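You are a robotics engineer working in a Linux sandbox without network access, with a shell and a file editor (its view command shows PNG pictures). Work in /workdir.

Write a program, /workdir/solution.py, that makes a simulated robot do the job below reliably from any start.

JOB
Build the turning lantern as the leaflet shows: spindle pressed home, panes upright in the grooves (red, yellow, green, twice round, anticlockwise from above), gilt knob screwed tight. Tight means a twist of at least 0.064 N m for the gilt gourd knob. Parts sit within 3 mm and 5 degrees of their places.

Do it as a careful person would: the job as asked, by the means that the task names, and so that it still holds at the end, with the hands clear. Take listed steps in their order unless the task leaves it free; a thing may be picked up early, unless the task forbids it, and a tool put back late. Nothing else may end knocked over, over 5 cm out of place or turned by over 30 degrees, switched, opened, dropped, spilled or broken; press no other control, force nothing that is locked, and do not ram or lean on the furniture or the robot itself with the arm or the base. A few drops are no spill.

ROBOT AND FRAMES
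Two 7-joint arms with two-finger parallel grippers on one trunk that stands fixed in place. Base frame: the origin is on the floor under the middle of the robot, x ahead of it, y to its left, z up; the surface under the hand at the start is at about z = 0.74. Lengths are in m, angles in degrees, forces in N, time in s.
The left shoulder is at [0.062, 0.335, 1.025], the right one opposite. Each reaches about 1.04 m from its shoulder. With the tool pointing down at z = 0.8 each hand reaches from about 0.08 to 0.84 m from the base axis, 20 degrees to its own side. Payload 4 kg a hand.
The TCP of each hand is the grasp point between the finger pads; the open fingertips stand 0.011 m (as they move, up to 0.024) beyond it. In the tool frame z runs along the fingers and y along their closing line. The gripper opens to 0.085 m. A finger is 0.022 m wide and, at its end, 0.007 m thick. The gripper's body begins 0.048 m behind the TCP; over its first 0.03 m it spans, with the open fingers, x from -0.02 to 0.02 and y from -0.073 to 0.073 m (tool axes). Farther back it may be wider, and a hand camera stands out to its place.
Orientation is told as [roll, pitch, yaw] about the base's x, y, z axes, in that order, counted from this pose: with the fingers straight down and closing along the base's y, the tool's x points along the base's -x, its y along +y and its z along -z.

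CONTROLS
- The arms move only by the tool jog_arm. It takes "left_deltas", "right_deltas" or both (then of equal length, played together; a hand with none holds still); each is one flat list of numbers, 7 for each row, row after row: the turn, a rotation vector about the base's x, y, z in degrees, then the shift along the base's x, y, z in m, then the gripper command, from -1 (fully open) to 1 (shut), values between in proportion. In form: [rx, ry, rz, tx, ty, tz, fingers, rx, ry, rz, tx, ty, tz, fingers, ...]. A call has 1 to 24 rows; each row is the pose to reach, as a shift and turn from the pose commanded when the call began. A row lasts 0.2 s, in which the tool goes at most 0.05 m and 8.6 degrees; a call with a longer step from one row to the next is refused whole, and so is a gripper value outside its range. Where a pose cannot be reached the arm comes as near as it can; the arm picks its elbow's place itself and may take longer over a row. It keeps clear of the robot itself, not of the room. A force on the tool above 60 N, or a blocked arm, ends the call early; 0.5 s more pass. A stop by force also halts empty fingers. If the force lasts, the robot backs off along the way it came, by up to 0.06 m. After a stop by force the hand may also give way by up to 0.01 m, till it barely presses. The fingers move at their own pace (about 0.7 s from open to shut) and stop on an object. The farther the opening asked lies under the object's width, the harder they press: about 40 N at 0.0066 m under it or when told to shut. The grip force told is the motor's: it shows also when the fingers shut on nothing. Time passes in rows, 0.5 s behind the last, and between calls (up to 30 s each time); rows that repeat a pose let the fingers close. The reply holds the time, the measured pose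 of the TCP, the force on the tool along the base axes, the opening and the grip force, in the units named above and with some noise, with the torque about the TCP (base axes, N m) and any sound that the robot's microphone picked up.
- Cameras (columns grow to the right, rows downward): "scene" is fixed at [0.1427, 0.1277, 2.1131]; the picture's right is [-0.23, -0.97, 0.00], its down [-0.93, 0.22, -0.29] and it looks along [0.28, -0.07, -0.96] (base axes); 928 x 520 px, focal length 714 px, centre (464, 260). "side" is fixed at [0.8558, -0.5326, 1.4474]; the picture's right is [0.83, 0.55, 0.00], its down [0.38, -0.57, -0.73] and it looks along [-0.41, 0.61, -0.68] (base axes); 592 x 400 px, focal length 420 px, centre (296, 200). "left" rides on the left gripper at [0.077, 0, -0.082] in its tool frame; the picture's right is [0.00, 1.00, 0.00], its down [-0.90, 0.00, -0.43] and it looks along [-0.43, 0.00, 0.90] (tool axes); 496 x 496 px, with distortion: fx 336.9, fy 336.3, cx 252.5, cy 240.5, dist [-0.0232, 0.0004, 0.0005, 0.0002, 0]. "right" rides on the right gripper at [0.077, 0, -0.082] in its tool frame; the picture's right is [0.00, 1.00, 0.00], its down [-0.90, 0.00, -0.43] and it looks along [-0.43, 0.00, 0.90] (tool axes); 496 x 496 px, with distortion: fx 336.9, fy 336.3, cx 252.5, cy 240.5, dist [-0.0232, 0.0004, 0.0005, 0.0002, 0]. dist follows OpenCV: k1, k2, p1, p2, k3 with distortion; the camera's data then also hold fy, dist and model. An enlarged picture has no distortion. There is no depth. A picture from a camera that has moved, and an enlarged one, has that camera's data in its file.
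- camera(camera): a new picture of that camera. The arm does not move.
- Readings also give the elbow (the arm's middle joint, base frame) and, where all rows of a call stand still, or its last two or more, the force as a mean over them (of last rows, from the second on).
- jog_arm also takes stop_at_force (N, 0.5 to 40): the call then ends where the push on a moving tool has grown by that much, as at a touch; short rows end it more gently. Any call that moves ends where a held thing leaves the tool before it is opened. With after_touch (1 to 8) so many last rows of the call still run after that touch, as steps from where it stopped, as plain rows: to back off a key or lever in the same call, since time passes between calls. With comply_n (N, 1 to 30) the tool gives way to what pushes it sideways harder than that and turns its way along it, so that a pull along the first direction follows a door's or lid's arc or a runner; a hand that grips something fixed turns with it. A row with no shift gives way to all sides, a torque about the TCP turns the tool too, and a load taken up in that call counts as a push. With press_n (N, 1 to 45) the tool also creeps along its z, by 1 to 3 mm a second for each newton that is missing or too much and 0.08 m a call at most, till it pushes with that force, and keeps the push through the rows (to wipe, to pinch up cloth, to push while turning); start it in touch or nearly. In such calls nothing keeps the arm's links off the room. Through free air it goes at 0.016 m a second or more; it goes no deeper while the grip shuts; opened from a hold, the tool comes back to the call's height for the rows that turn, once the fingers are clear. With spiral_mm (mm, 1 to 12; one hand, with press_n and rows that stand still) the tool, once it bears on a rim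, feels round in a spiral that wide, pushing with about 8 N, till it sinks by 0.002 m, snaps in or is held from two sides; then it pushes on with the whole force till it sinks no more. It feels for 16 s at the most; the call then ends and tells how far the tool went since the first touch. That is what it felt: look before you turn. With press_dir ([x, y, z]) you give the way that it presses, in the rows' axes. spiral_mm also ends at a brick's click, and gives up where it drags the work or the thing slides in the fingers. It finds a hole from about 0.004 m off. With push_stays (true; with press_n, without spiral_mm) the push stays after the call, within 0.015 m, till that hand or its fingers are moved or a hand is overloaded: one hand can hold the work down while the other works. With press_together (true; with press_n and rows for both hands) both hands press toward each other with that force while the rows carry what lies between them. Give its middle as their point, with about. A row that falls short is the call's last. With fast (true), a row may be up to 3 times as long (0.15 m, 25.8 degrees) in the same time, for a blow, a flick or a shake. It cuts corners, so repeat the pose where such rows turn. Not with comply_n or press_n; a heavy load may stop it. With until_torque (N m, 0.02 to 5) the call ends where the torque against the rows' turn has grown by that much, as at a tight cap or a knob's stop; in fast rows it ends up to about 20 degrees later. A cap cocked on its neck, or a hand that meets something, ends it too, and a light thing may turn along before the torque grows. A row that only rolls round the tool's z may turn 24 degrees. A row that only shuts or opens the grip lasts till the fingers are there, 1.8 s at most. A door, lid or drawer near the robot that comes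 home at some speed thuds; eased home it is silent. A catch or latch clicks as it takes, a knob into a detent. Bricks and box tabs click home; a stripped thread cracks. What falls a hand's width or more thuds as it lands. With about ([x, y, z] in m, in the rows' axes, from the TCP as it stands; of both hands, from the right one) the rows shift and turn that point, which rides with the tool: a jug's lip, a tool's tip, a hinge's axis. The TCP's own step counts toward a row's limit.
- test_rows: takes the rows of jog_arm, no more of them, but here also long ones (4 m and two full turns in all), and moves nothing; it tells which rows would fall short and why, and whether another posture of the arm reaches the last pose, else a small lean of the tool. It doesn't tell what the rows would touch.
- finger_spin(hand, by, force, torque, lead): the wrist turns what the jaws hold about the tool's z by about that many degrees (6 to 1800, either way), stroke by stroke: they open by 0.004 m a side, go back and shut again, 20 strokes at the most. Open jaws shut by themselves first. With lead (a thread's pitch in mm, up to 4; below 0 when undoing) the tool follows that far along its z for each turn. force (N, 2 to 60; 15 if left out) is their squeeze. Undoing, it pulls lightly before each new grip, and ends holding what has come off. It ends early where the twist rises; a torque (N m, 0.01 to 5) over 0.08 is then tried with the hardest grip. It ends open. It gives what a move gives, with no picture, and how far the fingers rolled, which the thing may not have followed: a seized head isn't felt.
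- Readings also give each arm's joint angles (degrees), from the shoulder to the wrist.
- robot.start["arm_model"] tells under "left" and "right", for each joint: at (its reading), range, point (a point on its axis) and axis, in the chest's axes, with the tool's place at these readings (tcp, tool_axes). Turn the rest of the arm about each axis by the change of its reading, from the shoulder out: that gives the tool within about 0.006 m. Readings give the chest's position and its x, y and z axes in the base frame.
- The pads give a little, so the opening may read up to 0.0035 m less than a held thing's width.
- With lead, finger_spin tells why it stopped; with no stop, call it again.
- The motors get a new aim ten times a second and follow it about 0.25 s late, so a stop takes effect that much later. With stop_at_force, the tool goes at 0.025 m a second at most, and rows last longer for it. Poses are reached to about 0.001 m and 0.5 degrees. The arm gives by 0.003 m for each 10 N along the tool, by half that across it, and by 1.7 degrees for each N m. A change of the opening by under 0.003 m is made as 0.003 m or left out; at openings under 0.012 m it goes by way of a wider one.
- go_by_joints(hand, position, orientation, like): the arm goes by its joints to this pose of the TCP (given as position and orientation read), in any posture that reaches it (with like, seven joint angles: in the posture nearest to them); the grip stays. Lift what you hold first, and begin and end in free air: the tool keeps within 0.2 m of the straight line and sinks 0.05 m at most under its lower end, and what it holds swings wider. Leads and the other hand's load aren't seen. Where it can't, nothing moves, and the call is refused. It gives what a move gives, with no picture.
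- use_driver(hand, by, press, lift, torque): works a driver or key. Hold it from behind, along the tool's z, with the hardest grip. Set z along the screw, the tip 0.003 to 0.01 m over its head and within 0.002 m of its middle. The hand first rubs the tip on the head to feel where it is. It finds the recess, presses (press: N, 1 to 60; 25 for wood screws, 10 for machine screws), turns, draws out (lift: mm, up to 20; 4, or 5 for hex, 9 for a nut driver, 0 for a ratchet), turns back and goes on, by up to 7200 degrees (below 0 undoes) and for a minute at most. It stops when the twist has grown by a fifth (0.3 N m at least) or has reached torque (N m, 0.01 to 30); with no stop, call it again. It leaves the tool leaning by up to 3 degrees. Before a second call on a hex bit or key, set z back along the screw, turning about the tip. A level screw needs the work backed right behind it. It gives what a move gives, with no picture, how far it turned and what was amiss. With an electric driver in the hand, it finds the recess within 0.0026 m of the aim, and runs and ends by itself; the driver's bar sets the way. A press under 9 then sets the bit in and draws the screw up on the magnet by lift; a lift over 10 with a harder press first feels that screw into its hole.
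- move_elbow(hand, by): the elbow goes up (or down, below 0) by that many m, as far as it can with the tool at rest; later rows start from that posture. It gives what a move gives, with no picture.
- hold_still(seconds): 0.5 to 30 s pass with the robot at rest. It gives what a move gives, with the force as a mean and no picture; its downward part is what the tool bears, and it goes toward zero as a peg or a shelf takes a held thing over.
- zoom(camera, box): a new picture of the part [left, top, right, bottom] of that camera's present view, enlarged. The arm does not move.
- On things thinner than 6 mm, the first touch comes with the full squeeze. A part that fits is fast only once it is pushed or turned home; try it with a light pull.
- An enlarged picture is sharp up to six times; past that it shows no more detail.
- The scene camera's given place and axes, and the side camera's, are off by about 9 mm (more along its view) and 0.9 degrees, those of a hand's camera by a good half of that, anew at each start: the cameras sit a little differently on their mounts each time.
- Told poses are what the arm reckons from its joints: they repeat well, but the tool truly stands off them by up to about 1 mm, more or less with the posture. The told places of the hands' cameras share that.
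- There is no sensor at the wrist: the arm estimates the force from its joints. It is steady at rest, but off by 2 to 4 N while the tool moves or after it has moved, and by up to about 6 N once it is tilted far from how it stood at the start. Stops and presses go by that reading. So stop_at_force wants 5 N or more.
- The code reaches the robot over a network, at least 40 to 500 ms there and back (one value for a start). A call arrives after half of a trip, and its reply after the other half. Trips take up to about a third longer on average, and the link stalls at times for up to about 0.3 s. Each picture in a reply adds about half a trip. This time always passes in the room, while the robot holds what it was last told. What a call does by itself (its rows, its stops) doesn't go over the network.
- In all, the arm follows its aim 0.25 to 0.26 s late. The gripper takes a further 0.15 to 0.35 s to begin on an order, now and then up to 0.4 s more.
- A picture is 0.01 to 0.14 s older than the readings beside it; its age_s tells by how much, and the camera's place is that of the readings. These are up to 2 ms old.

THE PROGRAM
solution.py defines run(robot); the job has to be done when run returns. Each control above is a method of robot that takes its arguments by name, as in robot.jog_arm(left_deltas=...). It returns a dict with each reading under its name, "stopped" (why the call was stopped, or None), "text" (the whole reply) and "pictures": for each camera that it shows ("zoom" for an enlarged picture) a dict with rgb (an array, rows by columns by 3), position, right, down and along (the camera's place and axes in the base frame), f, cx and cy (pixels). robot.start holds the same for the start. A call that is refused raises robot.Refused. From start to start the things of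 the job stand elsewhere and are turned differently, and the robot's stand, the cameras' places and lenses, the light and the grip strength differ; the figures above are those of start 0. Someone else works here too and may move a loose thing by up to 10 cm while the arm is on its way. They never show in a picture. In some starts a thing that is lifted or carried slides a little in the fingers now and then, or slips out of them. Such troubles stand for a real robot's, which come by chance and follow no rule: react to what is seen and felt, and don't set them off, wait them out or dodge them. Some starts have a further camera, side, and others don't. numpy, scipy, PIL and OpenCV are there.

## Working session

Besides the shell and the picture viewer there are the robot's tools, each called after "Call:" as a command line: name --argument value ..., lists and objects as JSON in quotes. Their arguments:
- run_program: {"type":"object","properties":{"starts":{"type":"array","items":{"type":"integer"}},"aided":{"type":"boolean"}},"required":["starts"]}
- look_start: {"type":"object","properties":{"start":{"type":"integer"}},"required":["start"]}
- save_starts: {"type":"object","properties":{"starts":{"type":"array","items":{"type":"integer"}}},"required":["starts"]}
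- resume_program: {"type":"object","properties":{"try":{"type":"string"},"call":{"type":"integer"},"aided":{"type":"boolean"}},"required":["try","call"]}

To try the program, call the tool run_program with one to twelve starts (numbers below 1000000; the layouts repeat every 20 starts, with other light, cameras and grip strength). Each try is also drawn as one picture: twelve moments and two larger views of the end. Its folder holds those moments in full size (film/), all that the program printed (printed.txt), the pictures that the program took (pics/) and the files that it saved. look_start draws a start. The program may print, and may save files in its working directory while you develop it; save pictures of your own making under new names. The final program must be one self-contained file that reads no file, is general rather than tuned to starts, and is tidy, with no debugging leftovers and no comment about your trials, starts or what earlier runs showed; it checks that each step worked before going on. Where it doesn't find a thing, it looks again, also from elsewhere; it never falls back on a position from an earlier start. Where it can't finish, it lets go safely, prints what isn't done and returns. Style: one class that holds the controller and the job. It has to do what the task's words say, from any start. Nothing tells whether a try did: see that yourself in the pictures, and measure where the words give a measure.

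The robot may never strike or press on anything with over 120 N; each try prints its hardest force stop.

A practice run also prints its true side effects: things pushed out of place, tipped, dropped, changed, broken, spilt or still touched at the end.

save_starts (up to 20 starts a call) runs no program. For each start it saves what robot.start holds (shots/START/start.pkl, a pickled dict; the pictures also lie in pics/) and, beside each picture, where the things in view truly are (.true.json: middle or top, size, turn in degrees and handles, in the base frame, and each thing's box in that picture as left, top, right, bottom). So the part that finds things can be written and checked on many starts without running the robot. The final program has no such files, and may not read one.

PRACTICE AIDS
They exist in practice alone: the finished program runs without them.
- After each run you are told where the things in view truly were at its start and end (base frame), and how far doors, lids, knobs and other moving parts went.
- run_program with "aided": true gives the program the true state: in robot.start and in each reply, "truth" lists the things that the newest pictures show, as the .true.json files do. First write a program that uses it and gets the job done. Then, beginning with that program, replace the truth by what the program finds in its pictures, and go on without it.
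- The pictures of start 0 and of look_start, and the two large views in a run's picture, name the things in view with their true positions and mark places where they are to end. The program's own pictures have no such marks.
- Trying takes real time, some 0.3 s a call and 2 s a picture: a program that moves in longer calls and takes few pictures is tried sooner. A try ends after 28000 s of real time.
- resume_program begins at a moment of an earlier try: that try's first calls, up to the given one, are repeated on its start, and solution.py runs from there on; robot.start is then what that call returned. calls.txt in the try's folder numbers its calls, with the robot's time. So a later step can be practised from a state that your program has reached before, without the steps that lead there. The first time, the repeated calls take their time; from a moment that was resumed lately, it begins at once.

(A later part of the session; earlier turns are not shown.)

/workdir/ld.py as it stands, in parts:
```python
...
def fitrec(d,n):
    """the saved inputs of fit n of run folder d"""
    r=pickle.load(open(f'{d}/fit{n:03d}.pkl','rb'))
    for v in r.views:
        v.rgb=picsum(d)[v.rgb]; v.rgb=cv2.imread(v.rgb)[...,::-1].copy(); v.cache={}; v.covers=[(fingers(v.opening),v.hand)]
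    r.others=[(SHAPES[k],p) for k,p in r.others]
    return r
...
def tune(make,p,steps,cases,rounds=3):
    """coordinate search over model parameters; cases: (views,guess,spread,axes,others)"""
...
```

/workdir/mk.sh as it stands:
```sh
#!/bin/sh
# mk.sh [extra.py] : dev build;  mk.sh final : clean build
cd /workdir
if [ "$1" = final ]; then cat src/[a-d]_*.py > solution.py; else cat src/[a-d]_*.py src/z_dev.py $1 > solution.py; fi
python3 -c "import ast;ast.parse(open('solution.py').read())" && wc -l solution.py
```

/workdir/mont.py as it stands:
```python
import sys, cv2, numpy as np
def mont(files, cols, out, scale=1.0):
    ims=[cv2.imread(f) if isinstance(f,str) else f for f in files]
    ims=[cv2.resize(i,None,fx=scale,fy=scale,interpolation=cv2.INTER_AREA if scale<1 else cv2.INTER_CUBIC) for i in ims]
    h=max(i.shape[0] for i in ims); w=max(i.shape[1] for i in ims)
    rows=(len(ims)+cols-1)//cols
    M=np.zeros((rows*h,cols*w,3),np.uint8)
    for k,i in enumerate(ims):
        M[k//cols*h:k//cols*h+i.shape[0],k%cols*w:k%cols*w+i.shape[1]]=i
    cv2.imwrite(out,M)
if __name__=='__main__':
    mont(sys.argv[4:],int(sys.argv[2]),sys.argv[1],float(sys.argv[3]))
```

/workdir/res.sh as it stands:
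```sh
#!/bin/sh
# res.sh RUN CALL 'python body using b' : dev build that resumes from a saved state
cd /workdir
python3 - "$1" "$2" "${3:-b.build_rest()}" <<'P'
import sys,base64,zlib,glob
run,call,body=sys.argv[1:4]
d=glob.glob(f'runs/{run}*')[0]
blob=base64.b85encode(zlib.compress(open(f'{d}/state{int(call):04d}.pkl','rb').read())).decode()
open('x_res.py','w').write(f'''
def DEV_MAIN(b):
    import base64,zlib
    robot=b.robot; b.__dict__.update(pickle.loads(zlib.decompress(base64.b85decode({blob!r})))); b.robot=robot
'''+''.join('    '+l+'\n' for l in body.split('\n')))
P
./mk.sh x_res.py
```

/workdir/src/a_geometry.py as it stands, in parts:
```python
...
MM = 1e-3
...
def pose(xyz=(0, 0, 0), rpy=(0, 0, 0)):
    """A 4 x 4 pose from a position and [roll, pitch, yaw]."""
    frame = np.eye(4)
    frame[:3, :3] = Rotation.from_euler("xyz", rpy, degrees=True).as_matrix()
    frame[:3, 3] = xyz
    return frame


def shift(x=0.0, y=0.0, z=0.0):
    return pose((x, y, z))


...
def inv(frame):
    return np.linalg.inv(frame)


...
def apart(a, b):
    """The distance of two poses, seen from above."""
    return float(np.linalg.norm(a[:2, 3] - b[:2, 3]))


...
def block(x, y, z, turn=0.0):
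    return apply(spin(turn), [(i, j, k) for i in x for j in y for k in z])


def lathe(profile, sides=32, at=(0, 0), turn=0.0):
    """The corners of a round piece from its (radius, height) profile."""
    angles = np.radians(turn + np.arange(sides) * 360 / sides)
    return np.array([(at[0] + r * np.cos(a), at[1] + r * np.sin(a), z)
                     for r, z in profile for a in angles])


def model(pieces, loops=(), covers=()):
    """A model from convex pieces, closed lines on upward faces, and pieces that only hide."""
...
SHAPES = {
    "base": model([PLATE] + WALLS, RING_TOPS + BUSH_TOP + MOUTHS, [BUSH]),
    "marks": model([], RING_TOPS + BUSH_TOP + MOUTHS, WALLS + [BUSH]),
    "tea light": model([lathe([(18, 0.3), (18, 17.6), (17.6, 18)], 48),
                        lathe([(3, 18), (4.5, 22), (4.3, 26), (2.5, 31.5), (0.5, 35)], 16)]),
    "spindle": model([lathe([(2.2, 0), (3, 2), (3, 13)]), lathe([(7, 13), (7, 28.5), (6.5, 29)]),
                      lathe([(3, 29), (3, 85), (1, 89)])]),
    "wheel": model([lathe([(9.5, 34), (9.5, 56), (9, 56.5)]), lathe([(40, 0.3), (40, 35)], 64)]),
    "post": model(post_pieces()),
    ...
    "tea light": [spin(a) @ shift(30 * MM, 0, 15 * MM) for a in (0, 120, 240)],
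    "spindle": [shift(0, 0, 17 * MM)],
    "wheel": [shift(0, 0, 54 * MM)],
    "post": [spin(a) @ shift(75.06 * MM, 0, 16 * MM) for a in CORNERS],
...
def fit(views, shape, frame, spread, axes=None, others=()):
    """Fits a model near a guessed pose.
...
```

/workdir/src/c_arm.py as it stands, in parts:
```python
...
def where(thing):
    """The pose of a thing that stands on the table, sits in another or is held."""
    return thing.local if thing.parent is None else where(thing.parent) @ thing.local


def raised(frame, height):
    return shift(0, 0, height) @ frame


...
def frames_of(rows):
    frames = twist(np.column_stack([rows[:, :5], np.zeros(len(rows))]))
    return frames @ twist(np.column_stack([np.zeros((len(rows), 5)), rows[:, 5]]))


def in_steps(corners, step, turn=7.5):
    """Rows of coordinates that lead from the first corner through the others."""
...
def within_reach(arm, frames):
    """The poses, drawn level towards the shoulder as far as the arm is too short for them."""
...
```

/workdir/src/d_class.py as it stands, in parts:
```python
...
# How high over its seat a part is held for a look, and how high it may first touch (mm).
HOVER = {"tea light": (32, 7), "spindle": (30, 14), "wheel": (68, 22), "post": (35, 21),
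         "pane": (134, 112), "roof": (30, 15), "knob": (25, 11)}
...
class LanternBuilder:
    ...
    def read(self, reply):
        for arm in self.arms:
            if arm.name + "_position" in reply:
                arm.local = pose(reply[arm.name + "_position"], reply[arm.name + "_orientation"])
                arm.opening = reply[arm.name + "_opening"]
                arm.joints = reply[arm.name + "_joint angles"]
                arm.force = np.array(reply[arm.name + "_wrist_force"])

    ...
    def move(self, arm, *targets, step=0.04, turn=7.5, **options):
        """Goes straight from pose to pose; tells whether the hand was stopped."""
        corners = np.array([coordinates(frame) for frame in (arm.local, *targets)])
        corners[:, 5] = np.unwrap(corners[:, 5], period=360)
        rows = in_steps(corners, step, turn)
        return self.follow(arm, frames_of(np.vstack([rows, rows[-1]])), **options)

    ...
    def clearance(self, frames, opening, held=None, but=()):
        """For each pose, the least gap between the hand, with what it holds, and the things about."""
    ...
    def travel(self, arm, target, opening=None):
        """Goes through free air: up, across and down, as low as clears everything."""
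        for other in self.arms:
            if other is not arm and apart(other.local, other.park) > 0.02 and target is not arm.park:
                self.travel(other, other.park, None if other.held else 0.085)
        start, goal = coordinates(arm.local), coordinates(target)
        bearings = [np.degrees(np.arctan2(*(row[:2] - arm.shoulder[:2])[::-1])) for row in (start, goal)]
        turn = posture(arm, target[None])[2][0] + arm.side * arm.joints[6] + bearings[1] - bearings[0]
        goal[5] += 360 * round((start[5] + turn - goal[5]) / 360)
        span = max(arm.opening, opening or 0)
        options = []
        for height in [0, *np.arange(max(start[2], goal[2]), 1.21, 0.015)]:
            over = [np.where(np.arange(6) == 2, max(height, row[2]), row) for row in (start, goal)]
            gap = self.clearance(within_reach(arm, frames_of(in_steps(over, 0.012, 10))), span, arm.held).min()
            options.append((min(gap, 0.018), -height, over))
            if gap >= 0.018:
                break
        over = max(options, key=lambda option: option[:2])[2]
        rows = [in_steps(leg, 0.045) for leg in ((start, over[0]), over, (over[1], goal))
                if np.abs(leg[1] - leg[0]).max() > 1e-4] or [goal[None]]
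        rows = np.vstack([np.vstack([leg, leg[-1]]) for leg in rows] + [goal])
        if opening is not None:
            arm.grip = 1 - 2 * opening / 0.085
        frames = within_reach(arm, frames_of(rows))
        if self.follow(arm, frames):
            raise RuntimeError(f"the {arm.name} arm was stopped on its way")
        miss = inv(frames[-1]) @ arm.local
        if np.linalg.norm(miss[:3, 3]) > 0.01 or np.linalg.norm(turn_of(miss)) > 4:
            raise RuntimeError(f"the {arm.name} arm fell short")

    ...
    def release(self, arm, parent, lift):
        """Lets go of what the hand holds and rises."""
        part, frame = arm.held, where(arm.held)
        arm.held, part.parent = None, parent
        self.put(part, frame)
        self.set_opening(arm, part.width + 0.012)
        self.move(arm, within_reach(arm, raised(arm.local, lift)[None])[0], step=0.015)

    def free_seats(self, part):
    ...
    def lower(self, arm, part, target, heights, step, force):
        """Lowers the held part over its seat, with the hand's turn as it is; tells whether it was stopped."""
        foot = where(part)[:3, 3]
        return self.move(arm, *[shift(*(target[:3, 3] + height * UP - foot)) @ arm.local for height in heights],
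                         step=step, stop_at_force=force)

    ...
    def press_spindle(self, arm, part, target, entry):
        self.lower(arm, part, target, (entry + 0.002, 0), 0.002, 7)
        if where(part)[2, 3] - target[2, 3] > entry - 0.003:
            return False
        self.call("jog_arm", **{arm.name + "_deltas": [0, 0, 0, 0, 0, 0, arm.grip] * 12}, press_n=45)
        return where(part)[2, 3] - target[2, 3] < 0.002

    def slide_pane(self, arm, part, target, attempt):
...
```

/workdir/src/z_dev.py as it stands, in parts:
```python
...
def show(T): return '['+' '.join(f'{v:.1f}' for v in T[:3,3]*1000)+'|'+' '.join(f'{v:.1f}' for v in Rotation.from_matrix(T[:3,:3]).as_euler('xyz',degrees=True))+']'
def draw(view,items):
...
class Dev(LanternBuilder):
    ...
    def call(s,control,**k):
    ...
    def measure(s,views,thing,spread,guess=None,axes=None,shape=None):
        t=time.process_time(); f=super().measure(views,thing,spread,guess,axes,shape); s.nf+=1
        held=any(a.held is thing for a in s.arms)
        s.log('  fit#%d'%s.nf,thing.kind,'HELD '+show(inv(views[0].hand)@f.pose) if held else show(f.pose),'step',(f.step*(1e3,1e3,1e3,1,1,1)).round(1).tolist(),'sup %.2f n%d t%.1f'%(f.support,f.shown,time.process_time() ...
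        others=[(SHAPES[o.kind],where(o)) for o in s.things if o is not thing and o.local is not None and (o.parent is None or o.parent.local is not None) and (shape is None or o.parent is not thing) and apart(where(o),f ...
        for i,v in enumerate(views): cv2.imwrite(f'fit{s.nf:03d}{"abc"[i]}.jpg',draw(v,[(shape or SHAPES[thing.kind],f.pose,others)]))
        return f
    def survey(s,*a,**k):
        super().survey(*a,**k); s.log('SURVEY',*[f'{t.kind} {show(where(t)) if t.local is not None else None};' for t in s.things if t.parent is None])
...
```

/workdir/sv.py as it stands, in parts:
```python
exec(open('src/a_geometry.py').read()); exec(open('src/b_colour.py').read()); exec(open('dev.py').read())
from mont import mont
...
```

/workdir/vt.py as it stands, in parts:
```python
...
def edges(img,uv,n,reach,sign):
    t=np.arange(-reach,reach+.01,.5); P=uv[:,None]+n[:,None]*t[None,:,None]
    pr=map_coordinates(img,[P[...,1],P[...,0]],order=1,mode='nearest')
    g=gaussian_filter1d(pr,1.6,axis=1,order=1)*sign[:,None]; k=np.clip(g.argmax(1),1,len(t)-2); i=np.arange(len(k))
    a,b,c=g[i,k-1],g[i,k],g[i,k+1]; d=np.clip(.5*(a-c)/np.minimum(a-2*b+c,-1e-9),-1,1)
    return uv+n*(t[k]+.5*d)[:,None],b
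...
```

View /workdir/v/m.jpg

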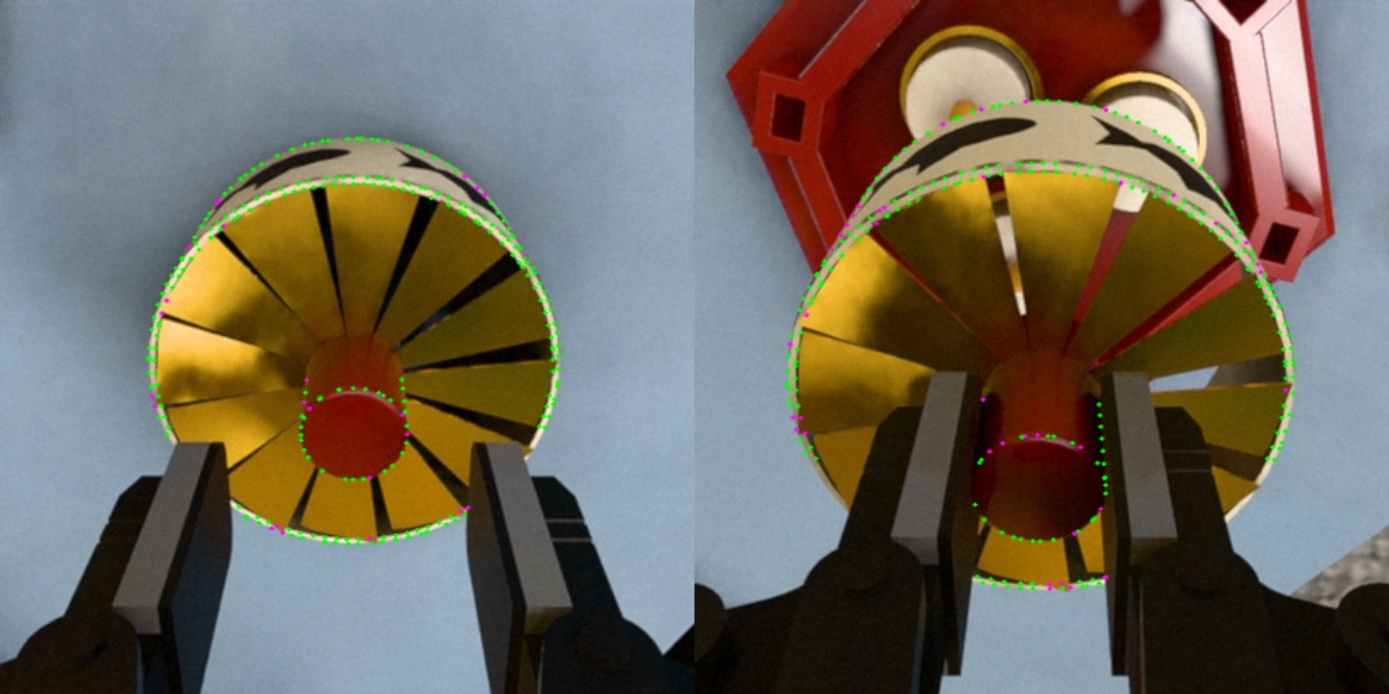

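```bash
cd /workdir && python3 - <<'E'
p='src/a_geometry.py'; s=open(p).read()
s=s.replace('''model([lathe([(9.5, 34), (9.5, 56), (9, 56.5)]), lathe([(40, 0.3), (40, 35)], 64)]),''','''model([lathe([(9.4, 34), (9.4, 56.7)]), lathe([(40.2, 0.3), (40.2, 36)], 64)],
                   [lathe([(39, 36.05)], 64)]),''')
s=s.replace('shift(0, 0, 54 * MM)','shift(0, 0, 60 * MM)').replace('shift(0, 0, 17 * MM)','shift(0, 0, 15.7 * MM)')
open(p,'w').write(s)
p='src/d_class.py'; s=open(p).read()
s=s.replace('''        span = max(arm.opening, opening or 0)
''','''        spans = {arm.opening, opening or arm.opening}
''')
s=s.replace('''            gap = self.clearance(within_reach(arm, frames_of(in_steps(over, 0.012, 10))), span, arm.held).min()
''','''            path = within_reach(arm, frames_of(in_steps(over, 0.012, 10)))
            gap = min(self.clearance(path, span, arm.held).min() for span in spans)
''')
s=s.replace('''        self.move(arm, within_reach(arm, raised(arm.local, lift)[None])[0], step=0.015)
''','''        self.move(arm, within_reach(arm, raised(arm.local, lift)[None])[0], step=0.048)
''')
s=s.replace('''        self.lower(arm, part, target, (entry + 0.002, 0), 0.002, 7)
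        if where(part)[2, 3] - target[2, 3] > entry - 0.003:
            return False
        self.call("jog_arm", **{arm.name + "_deltas": [0, 0, 0, 0, 0, 0, arm.grip] * 12}, press_n=45)
        return where(part)[2, 3] - target[2, 3] < 0.002
''','''        self.lower(arm, part, target, (entry + 0.002, 0.002), 0.002, 7)
        if where(part)[2, 3] - target[2, 3] > entry - 0.003:
            return False
        for _ in range(3):
            reply = self.call("jog_arm", **{arm.name + "_deltas": [0, 0, 0, 0, 0, 0, arm.grip] * 12}, press_n=45)
            if "snap" in reply.get("heard", ""):
                break
        return True
''')
s=s.replace('"wheel": (68, 22)','"wheel": (62, 14)')
open(p,'w').write(s)
p='src/z_dev.py'; s=open(p).read()
s=s.replace('''        return f
    def survey''','''        pickle.dump(Record(kind=thing.kind,guess=g0,spread=spread,axes=axes,result=f,held=held,others=[(o.kind,where(o)) for o in near],
            views=[Record(rgb=int(v.rgb.sum(dtype=np.int64)),frame=v.frame,f=v.f,centre=v.centre,hand=v.hand,tint=v.tint,opening=v.opening) for v in views]),open(f'fit{s.nf:03d}.pkl','wb'))
        return f
    def look(s,arm,*a,**k):
        v=super().look(arm,*a,**k); v.opening=arm.opening; return v
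    def survey''')
s=s.replace("t=time.process_time(); f=","g0=where(thing) if guess is None else guess; t=time.process_time(); f=")
s=s.replace("others=[(SHAPES[o.kind],where(o)) for o in s.things if","near=[o for o in s.things if").replace("apart(where(o),f.pose)<.2]\n","apart(where(o),f.pose)<.2]\n        others=[(SHAPES[o.kind],where(o)) for o in near]\n")
open(p,'w').write(s)
E
./res.sh 009 78
```

```text
1328 solution.py
```

Call:
resume_program --try "009_start0" --call 78

```text
start 0: the program ran to its end; ended at 499 s after 161 calls; force stops 0; side effects: lantern pane0 is still touched; picture: runs/012_start0/film.png
truly, at the start (base frame, m): lantern base middle [0.482, 0.007, 0.758], turned -93.0 degrees; battery tea light middle [0.292, -0.008, 0.757], turned -157.0 degrees; battery tea light middle [0.408, 0.17, 0.757], turned 96.0 degrees; battery tea light middle [0.311, 0.118, 0.757], turned 123.0 degrees; paper carp wheel middle [0.397, -0.214, 0.768], turned 144.0 degrees; grooved lantern post middle [0.584, 0.356, 0.818], turned -90.0 degrees; grooved lantern post middle [0.583, 0.301, 0.818], turned -90.0 degrees; grooved lantern post middle [0.583, 0.246, 0.818], turned -90.0 degrees; grooved lantern post middle [0.644, 0.356, 0.818], turned -90.0 degrees; grooved lantern post middle [0.643, 0.301, 0.818], turned -90.0 degrees; grooved lantern post middle [0.643, 0.246, 0.818], turned -90.0 degrees; red lantern pane middle [0.52, -0.246, 0.798], turned -68.0 degrees; yellow lantern pane middle [0.556, -0.335, 0.798], turned -68.0 degrees; green lantern pane middle [0.571, -0.225, 0.798], turned -68.0 degrees; red lantern pane middle [0.607, -0.314, 0.798], turned -68.0 degrees; yellow lantern pane middle [0.622, -0.205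, 0.798], turned -68.0 degrees
truly, at the end (base frame, m): lantern base middle [0.483, 0.008, 0.758], turned -93.0 degrees; battery tea light middle [0.469, 0.034, 0.772], turned 170.0 degrees; battery tea light middle [0.467, -0.016, 0.772], turned 95.0 degrees; battery tea light middle [0.514, 0.006, 0.772], turned 44.0 degrees; paper carp wheel middle [0.483, 0.008, 0.829], turned 171.0 degrees; grooved lantern post middle [0.544, -0.032, 0.828], turned -33.0 degrees; grooved lantern post middle [0.418, -0.025, 0.828], turned -153.0 degrees; grooved lantern post middle [0.479, -0.064, 0.828], turned -93.0 degrees; grooved lantern post middle [0.487, 0.081, 0.828], turned 87.0 degrees; grooved lantern post middle [0.548, 0.041, 0.828], turned 27.0 degrees; grooved lantern post middle [0.422, 0.048, 0.828], turned 147.0 degrees; red lantern pane middle [0.547, 0.005, 0.957], turned -92.0 degrees; yellow lantern pane middle [0.556, -0.335, 0.798], turned -68.0 degrees; green lantern pane middle [0.571, -0.225, 0.798], turned -68.0 degrees; red lantern pane middle [0.607, -0.314, 0.798], turned -68.0 degrees; yellow lantern pane middle [0.622, -0.205, 0.798], turned -68.0 degrees
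```

```bash
cd /workdir && cut -c1-175 runs/012_start0/printed.txt | awk '$1>=93' | grep -v "jog . [0-9]*  .*j7 -*[0-9]* $" | head -120
```

```text
  93  206.2   jog l 12 {'press_n': 45} [482.6 6.8 809.8|0.2 0.0 -123.1] w5.9 F [-12.3, 8.7, 45.8] j3 -22 j7 -110 
  93  206.2      {'heard': 'snap'}
  96  209.6   fit#39 spindle [482.5 7.2 755.5|0.2 -0.1 -33.1] step [-0.5, 0.4, -0.2, 0.2, -0.1, 0.0] sup 0.83 n473 t0.4
  96  209.6 SEATED spindle 0
  96  209.6 INSTALL wheel
  99  218.4   fit#40 wheel [397.2 -213.5 740.0|0.0 0.0 0.0] step [-1.8, 4.0, 0.0, 0.0, 0.0, 0.0] sup 0.78 n500 t0.4
 101  222.1   jog r 6 {'stop_at_force': 9} [396.9 -214.3 803.9|0.3 0.1 120.4] w38.0 F [0.2, 0.7, 0.1] j3 -16 j7 -95 
 105  229.1   fit#41 base [483.0 8.0 740.0|0.0 0.0 116.8] step [1.2, -1.0, 0.0, 0.0, -0.0, -0.2] sup 0.72 n500 t0.4
 106  229.1   fit#42 wheel HELD [0.2 -0.8 -63.6|-0.2 -0.3 -120.0] step [0.4, -0.6, 0.5, -0.2, 0.3, -0.0] sup 0.69 n1000 t0.5
 108  235.3   jog r 12 {'stop_at_force': 7} [483.1 7.4 864.3|0.0 -0.5 146.9] w19.6 F [-0.1, -1.0, 0.9] j3 -26 j7 -86 
 111  237.7   fit#43 wheel [483.4 7.9 801.0|-0.5 -0.2 26.9] step [0.3, -0.3, 1.0, -0.5, -0.2, 0.0] sup 0.75 n500 t0.4
 111  237.7 SEATED wheel 0
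 111  237.7 INSTALL post
 114  246.3   fit#44 post [583.3 243.9 746.0|0.1 -0.1 -90.0] step [-0.4, -0.1, 0.0, 0.1, -0.1, 0.2] sup 0.85 n500 t0.5
 116  251.1   jog l 11 {'stop_at_force': 9} [582.9 245.5 871.5|0.2 -0.2 179.9] w30.4 F [0.0, 0.1, 0.0] j3 -28 j7 -25 
 120  258.7   fit#45 base [483.2 8.0 740.0|0.0 0.0 116.9] step [-0.1, -0.2, 0.0, 0.0, -0.0, 0.1] sup 0.74 n500 t0.4
 121  258.7   fit#46 post HELD [-0.2 2.5 -126.0|0.4 -0.2 89.8] step [0.5, 0.0, 0.1, 0.2, 0.4, -0.2] sup 0.78 n971 t0.3
 123  264.9   jog l 15 {'stop_at_force': 7} [479.9 -64.9 882.1|-0.3 -0.3 177.1] w14.8 F [0.5, 0.4, 0.6] j3 -29 j7 -55 
 126  267.7   fit#47 post [479.1 -67.1 755.8|0.2 -0.2 -92.9] step [0.1, -0.1, -0.2, 0.2, -0.2, 0.2] sup 0.83 n500 t0.5
 126  267.7 SEATED post 2
 126  267.7 INSTALL post
 128  272.3   fit#48 post [583.3 299.0 746.0|-0.0 -0.1 -90.1] step [-0.2, -0.1, 0.0, -0.0, -0.1, 0.1] sup 0.81 n500 t0.5
 130  277.1   jog l 11 {'stop_at_force': 9} [582.8 301.2 872.3|-0.1 -0.1 179.7] w30.4 F [1.4, 0.4, 0.3] j3 -29 j7 -20 
 134  284.6   fit#49 base [483.2 8.1 740.0|0.0 0.0 116.9] step [0.0, -0.0, 0.0, 0.0, 0.0, -0.0] sup 0.74 n500 t0.4
 135  284.6   fit#50 post HELD [-0.8 2.6 -126.6|0.3 -0.2 90.1] step [-0.2, 0.0, -0.4, 0.2, 0.3, 0.1] sup 0.79 n992 t0.3
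 137  290.8   jog l 15 {'stop_at_force': 7} [417.8 -25.0 882.9|-0.2 -0.5 116.9] w14.8 F [0.0, 0.3, 0.3] j3 -43 j7 -7 
 140  293.4   fit#51 post [416.2 -26.2 755.9|0.2 -0.1 -152.9] step [0.2, 0.2, -0.1, 0.2, -0.1, 0.1] sup 0.84 n500 t0.5
 140  293.4 SEATED post 1
 140  293.4 INSTALL post
 142  298.2   fit#52 post [583.7 353.9 746.0|0.0 -0.1 -90.0] step [0.1, 0.1, 0.0, 0.0, -0.1, 0.2] sup 0.82 n500 t0.4
 144  303.0   jog l 11 {'stop_at_force': 9} [583.4 355.8 871.6|0.0 0.4 179.7] w30.4 F [0.4, -0.1, 0.2] j3 -28 j7 -14 
 148  310.8   fit#53 base [483.0 8.3 740.0|0.0 0.0 116.9] step [0.3, 0.1, -0.0, 0.0, -0.0, -0.0] sup 0.73 n500 t0.4
 149  310.8   fit#54 post HELD [0.6 2.0 -126.0|-0.2 0.1 90.0] step [0.3, 0.1, 0.2, -0.1, -0.2, -0.0] sup 0.79 n983 t0.3
 151  316.9   jog l 15 {'stop_at_force': 7} [544.3 -30.9 881.7|0.3 -0.1 -123.1] w14.8 F [-0.3, 0.1, 2.2] j3 -16 j7 -101 
 154  319.7   fit#55 post [546.1 -32.9 755.9|0.2 -0.1 -32.9] step [0.3, -0.1, -0.1, 0.2, -0.1, 0.2] sup 0.82 n500 t0.5
 154  319.7 SEATED post 3
 154  319.7 INSTALL post
 156  324.0   fit#56 post [643.3 243.5 746.0|-0.0 -0.1 -89.9] step [0.2, -0.0, 0.0, -0.0, -0.1, 0.3] sup 0.81 n500 t0.4
 158  328.7   jog l 11 {'stop_at_force': 9} [643.5 246.0 872.0|0.2 0.0 -179.9] w30.4 F [0.5, 0.1, 0.5] j3 -28 j7 -23 
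 163  338.2   fit#57 base [483.5 7.9 740.0|0.0 0.0 117.0] step [-0.6, -0.3, -0.0, -0.0, 0.0, 0.1] sup 0.75 n500 t0.4
 164  338.2   fit#58 post HELD [0.6 2.6 -126.2|-0.0 -0.3 89.6] step [0.5, -0.0, 0.0, 0.3, -0.0, -0.4] sup 0.79 n987 t0.3
 166  344.3   jog l 15 {'stop_at_force': 7} [422.5 46.7 882.3|0.1 -0.1 57.2] w14.8 F [0.1, 0.0, 0.4] j3 -59 j7 47 
 169  346.9   fit#59 post [420.5 49.0 756.0|0.2 -0.0 147.1] step [0.1, -0.1, -0.0, 0.2, -0.0, 0.3] sup 0.82 n500 t0.5
 169  346.9 SEATED post 0
 169  346.9 INSTALL post
 172  353.8   fit#60 post [643.4 298.3 746.0|0.1 -0.1 -90.0] step [0.2, -0.1, 0.0, 0.1, -0.1, 0.2] sup 0.80 n500 t0.4
 174  358.6   jog l 11 {'stop_at_force': 9} [643.2 300.8 872.2|-0.3 -0.1 179.9] w30.4 F [1.3, -0.4, 0.6] j3 -29 j7 -18 
 178  367.1   fit#61 base [483.3 8.0 740.0|0.0 0.0 116.9] step [0.2, 0.1, -0.0, 0.0, -0.0, -0.1] sup 0.78 n500 t0.4
 179  367.1   fit#62 post HELD [-0.3 2.8 -126.3|0.2 -0.4 89.7] step [0.1, 0.0, -0.2, 0.4, 0.2, -0.2] sup 0.78 n985 t0.3
 181  373.3   jog l 15 {'stop_at_force': 7} [548.3 39.9 882.5|0.0 0.0 -62.9] w14.8 F [1.6, -0.7, 1.8] j3 -2 j7 -149 
 184  375.9   fit#63 post [550.5 42.0 756.0|0.1 -0.1 27.3] step [0.2, -0.2, 0.0, 0.1, -0.1, 0.4] sup 0.83 n500 t0.5
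 184  375.9 SEATED post 4
 184  375.9 INSTALL post
 186  381.9   fit#64 post [643.6 353.7 746.0|0.0 -0.0 -90.1] step [-0.3, -0.0, 0.0, 0.0, -0.0, 0.1] sup 0.81 n500 t0.4
 188  386.6   jog l 11 {'stop_at_force': 9} [643.6 355.6 872.5|-0.3 0.2 180.0] w30.4 F [0.8, -0.8, 0.2] j3 -29 j7 -13 
 193  397.4   fit#65 base [483.1 7.6 740.0|0.0 0.0 116.9] step [-0.3, 0.4, 0.0, -0.0, -0.0, -0.1] sup 0.76 n500 t0.4
 194  397.4   fit#66 post HELD [0.3 2.6 -126.5|-0.1 -0.3 89.7] step [0.1, -0.0, -0.3, 0.3, -0.1, -0.3] sup 0.77 n978 t0.3
 196  403.7   jog l 15 {'stop_at_force': 7} [486.7 81.0 882.8|-0.4 -0.2 -2.7] w14.8 F [2.0, 0.1, 2.3] j3 -70 j7 110 
 199  406.3   fit#67 post [487.6 82.8 755.6|0.1 0.0 87.2] step [0.3, -0.4, -0.4, 0.1, 0.0, 0.3] sup 0.80 n500 t0.5
 199  406.3 SEATED post 5
 199  406.3 INSTALL pane
 203  419.5   fit#68 pane rack [590.6 -268.8 740.0|0.0 0.0 22.2] step [-0.9, -3.8, 0.0, 0.0, 0.0, 0.2] sup 0.65 n500 t0.4
 203  419.5   fit#69 pane rack [590.6 -268.8 740.0|0.0 0.0 22.2] step [1.5, -0.4, 0.0, 0.0, 0.0, 0.2] sup 0.65 n500 t0.2
 205  422.9   fit#70 pane [518.1 -246.7 744.0|2.1 0.0 112.2] step [-0.2, 3.8, 0.0, 2.1, 0.0, -0.0] sup 0.82 n493 t0.4
 207  427.1   jog r 8 {'stop_at_force': 9} [518.0 -246.6 850.3|0.2 -0.2 112.1] w21.6 F [-0.2, -1.2, 0.6] j3 -16 j7 -88 
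 211  434.0   fit#71 base [482.6 7.9 740.0|0.0 0.0 116.8] step [0.5, 0.3, -0.0, 0.0, 0.0, -0.1] sup 0.68 n500 t0.4
 212  434.0   fit#72 post [549.6 41.5 756.0|0.0 0.2 26.4] step [-0.2, 0.0, -0.0, -0.1, 0.4, -0.7] sup 0.72 n523 t0.4
 212  434.0   fit#73 post [545.6 -33.5 756.0|-0.4 0.0 -33.3] step [0.1, 0.1, 0.0, -0.6, 0.1, -0.2] sup 0.68 n705 t0.2
 212  434.0   fit#74 pane HELD [-1.0 -0.2 -104.0|0.1 0.0 -0.1] step [-1.0, -0.5, 2.0, 0.1, 0.0, -0.1] sup 0.78 n754 t0.4
 214  440.9   jog r 14 {'stop_at_force': 6} [548.2 5.8 984.1|-0.1 -0.2 87.0] w2.9 F [0.0, -0.9, 0.7] j3 -14 j7 -133 
 215  446.1   jog r 22 {'stop_at_force': 10} [547.3 4.9 882.5|-0.1 -0.2 87.0] w2.9 F [-0.3, -2.5, 5.3] j3 -12 j7 -133 
 216  447.0   jog r 1 {'stop_at_force': 10} [547.2 5.7 882.8|-0.4 0.0 87.0] w2.9 F [-0.2, -3.3, 9.3] j3 -12 j7 -134 
 219  450.8   fit#75 base [482.2 7.7 740.0|0.0 0.0 116.7] step [-0.0, 0.4, -0.0, 0.0, 0.0, -0.1] sup 0.70 n500 t0.5
 220  450.8   fit#76 post [549.3 41.2 756.0|-0.2 0.4 26.2] step [-0.0, 0.1, 0.0, -0.2, 0.2, -0.1] sup 0.73 n530 t0.4
 220  450.8   fit#77 post [545.1 -33.9 756.0|-0.4 -0.0 -33.4] step [-0.0, -0.1, -0.0, 0.0, -0.0, 0.0] sup 0.66 n699 t0.3
 220  450.8   fit#78 pane HELD [-1.3 -0.3 -102.8|0.1 -0.2 -0.2] step [-0.6, -0.0, 1.3, -0.0, -0.2, -0.1] sup 0.75 n772 t0.4
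 222  457.8   jog r 14 {'stop_at_force': 6} [548.4 6.2 982.2|0.3 0.2 86.5] w2.9 F [-0.9, -0.6, 0.3] j3 -12 j7 -133 
 223  462.9   jog r 22 {'stop_at_force': 10} [547.2 5.1 882.7|-0.3 0.1 86.9] w2.9 F [-1.5, -2.0, 6.7] j3 -12 j7 -134 
 224  463.9   jog r 1 {'stop_at_force': 10} [547.3 5.0 882.7|-0.4 0.0 86.9] w2.9 F [-2.3, -3.5, 12.8] j3 -12 j7 -134 
 227  467.6   fit#79 base [482.3 7.8 740.0|0.0 0.0 116.7] step [0.0, -0.1, 0.0, -0.0, -0.0, 0.1] sup 0.68 n500 t0.4
 228  467.6   fit#80 post [549.2 41.4 756.0|-0.1 0.4 26.1] step [-0.1, 0.1, 0.0, 0.1, -0.0, -0.2] sup 0.68 n518 t0.4
 228  467.6   fit#81 post [545.1 -33.7 756.0|-0.4 -0.0 -33.2] step [-0.0, -0.1, -0.0, -0.0, -0.0, 0.1] sup 0.66 n691 t0.2
 228  467.6   fit#82 pane HELD [-1.5 -0.6 -101.5|0.1 -0.2 -0.7] step [-0.3, -0.2, 1.2, -0.0, -0.0, -0.5] sup 0.74 n787 t0.4
 230  474.6   jog r 14 {'stop_at_force': 6} [546.9 7.0 981.2|-0.3 0.2 87.4] w2.9 F [-0.5, -1.1, -0.6] j3 -13 j7 -132 
 231  480.1   jog r 22 {'stop_at_force': 10} [547.0 5.4 882.5|-0.3 -0.1 87.4] w2.9 F [-1.0, -1.4, 1.2] j3 -13 j7 -134 STOP stopped in row 22 (right hand): the force on the too
 231  480.1      {'stopped in row 22 (right hand)': "the force on the tool changed by as much as was asked; the commanded pose now lies on the row's line, as far along as the 
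 234  483.9   fit#83 base [482.4 7.8 740.0|0.0 0.0 116.7] step [0.0, -0.0, -0.0, 0.0, 0.0, -0.0] sup 0.70 n500 t0.5
 235  483.9   fit#84 post [549.3 41.4 756.0|-0.2 0.4 26.1] step [-0.0, 0.0, 0.0, -0.1, -0.0, 0.1] sup 0.68 n522 t0.4
 235  483.9   fit#85 post [545.1 -33.8 756.0|-0.4 -0.0 -33.2] step [0.0, -0.0, 0.0, 0.0, -0.0, 0.1] sup 0.67 n694 t0.3
 235  483.9   fit#86 pane HELD [-1.7 -0.5 -100.4|0.1 -0.4 -0.7] step [-0.5, 0.0, 1.2, 0.0, -0.2, -0.1] sup 0.76 n785 t0.4
 237  490.8   jog r 13 {'stop_at_force': 6} [546.8 6.5 980.4|0.0 0.1 87.5] w2.9 F [0.8, -1.3, 0.0] j3 -12 j7 -132 
 238  496.2   jog r 22 {'stop_at_force': 10} [547.2 6.6 882.9|-0.4 0.5 87.5] w2.9 F [-0.5, -1.7, 0.7] j3 -12 j7 -133 STOP stopped in row 22 (right hand): the force on the tool
 238  496.2      {'stopped in row 22 (right hand)': "the force on the tool changed by as much as was asked; the commanded pose now lies on the row's line, as far along as the 
Traceback (most recent call last):
  File "solution.py", line 1319, in run
    DEV_MAIN(b)
    ~~~~~~~~^^^
  File "solution.py", line 1328, in DEV_MAIN
    b.build_rest()
    ~~~~~~~~~~~~^^
  File "solution.py", line 1263, in build_rest
    self.install(part)
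    ~~~~~~~~~~~~^^^^^^
  File "solution.py", line 1313, in install
    s.log('INSTALL',part.kind); s.save(); return super().install(part)
                                                 ~~~~~~~~~~~~~~~^^^^^^
  File "solution.py", line 1238, in install
    self.insert(arm, part)
    ~~~~~~~~~~~^^^^^^^^^^^
  File "solution.py", line 1190, in insert
    raise RuntimeError(f"the {part.kind} does not go in")
RuntimeError: the pane does not go in
```

```bash
cd /workdir && grep -A1 "^ 238" runs/012_start0/printed.txt | tail -2 | cut -c1-400; python3 mont.py v/m.jpg 3 1 runs/012_start0/fit070a.jpg runs/012_start0/fit074a.jpg runs/012_start0/fit074b.jpg runs/012_start0/fit072a.jpg runs/012_start0/fit073a.jpg runs/012_start0/fit086a.jpg
```

```text
 238  496.2      {'stopped in row 22 (right hand)': "the force on the tool changed by as much as was asked; the commanded pose now lies on the row's line, as far along as the tool got"}
 239  498.9   jog r 10  [546.7 6.4 1009.9|-0.2 0.9 87.5] w2.9 F [-0.4, -0.7, -0.7] j3 -11 j7 -131 
```

View /workdir/v/m.jpg

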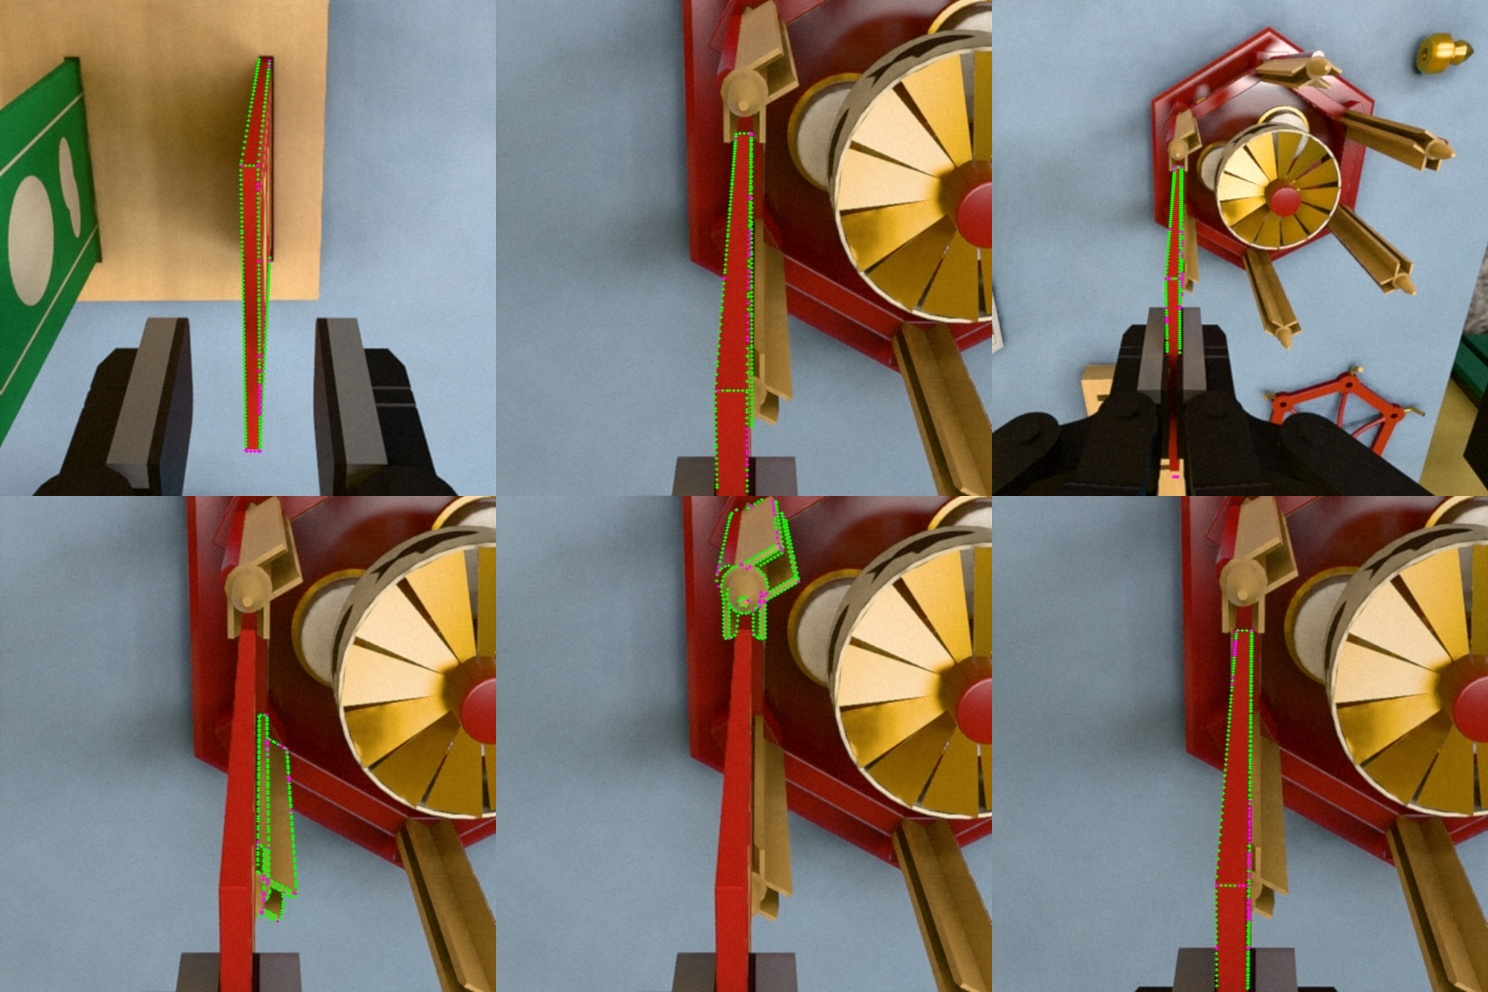

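```bash
cd /workdir && cat > t.py <<'E'
from ld import *
d='runs/012_start0'
R=[fitrec(d,n) for n in (70,74,78,82,86)]
def make(p):
    m=model([block((-p['w'],p['w']),(-p['t'],p['t']),(0,p['h']))])
    short=np.linalg.norm(m.edges[:,0]-m.edges[:,1],axis=1)<.005
    m.edges=np.concatenate([m.edges]+[m.edges[short]]*p['k']); return m
cases=[(R[0].views,R[0].result.pose,(.5,.5,0,.5,0,.5),None,R[0].others)]+[(r.views,r.views[0].hand@pose((0,-.0003,-.1064)),(.5,.5,.01,.5,.3,.5),None,r.others) for r in R[1:3]]
p=tune(make,dict(w=32,t=1.5,h=108,k=6),dict(w=.3,t=.06,h=.5),cases,2)
ims=[]
for r in R[1:]:
  for off in ((0,0,0,0),(1,0,2,1),(-2,0,-4,-2)):
    g=r.views[0].hand@pose((off[0]*MM,0,-.1064+off[2]*MM),(0,off[3],0))
    f=fit(r.views[::-1],make(p),g,(2,.7,3,.7,2,1),r.axes,r.others); print(off,show(inv(r.views[0].hand)@f.pose),round(f.support,2))
  ims.append(draw(r.views[1],[(make(p),f.pose,())])[130:,90:290])
cv2.imwrite('v/m.jpg',cv2.resize(np.hstack(ims),None,fx=2,fy=2))
E
python3 t.py
```

```text
start 0.728
0.749 {'w': 31.7, 't': 1.44, 'h': 108, 'k': 6}
0.749 {'w': 31.7, 't': 1.44, 'h': 108, 'k': 6}
(0, 0, 0, 0) [-0.9 -0.2 -106.1|0.2 0.3 -0.1] 0.68
(1, 0, 2, 1) [-0.8 -0.2 -107.1|0.3 1.5 0.1] 0.63
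(-2, 0, -4, -2) [-3.7 -0.3 -107.8|0.3 -0.6 -0.8] 0.58
(0, 0, 0, 0) [-0.8 -0.4 -106.1|0.2 0.3 -0.5] 0.66
(1, 0, 2, 1) [-0.8 -0.3 -106.8|0.2 1.0 -0.1] 0.62
(-2, 0, -4, -2) [0.3 -0.7 -109.6|-0.0 -2.9 -0.5] 0.55
(0, 0, 0, 0) [-0.8 -0.5 -106.1|0.2 0.3 -0.6] 0.67
(1, 0, 2, 1) [-0.7 -0.2 -106.8|0.2 1.1 0.1] 0.62
(-2, 0, -4, -2) [-0.3 -0.6 -106.9|0.1 -2.6 -0.7] 0.56
(0, 0, 0, 0) [-0.7 -0.5 -106.2|0.3 0.3 -0.6] 0.65
(1, 0, 2, 1) [-0.6 -0.7 -106.8|0.1 0.9 -0.4] 0.62
(-2, 0, -4, -2) [0.3 -0.7 -109.0|-0.1 -2.6 -0.5] 0.55
```

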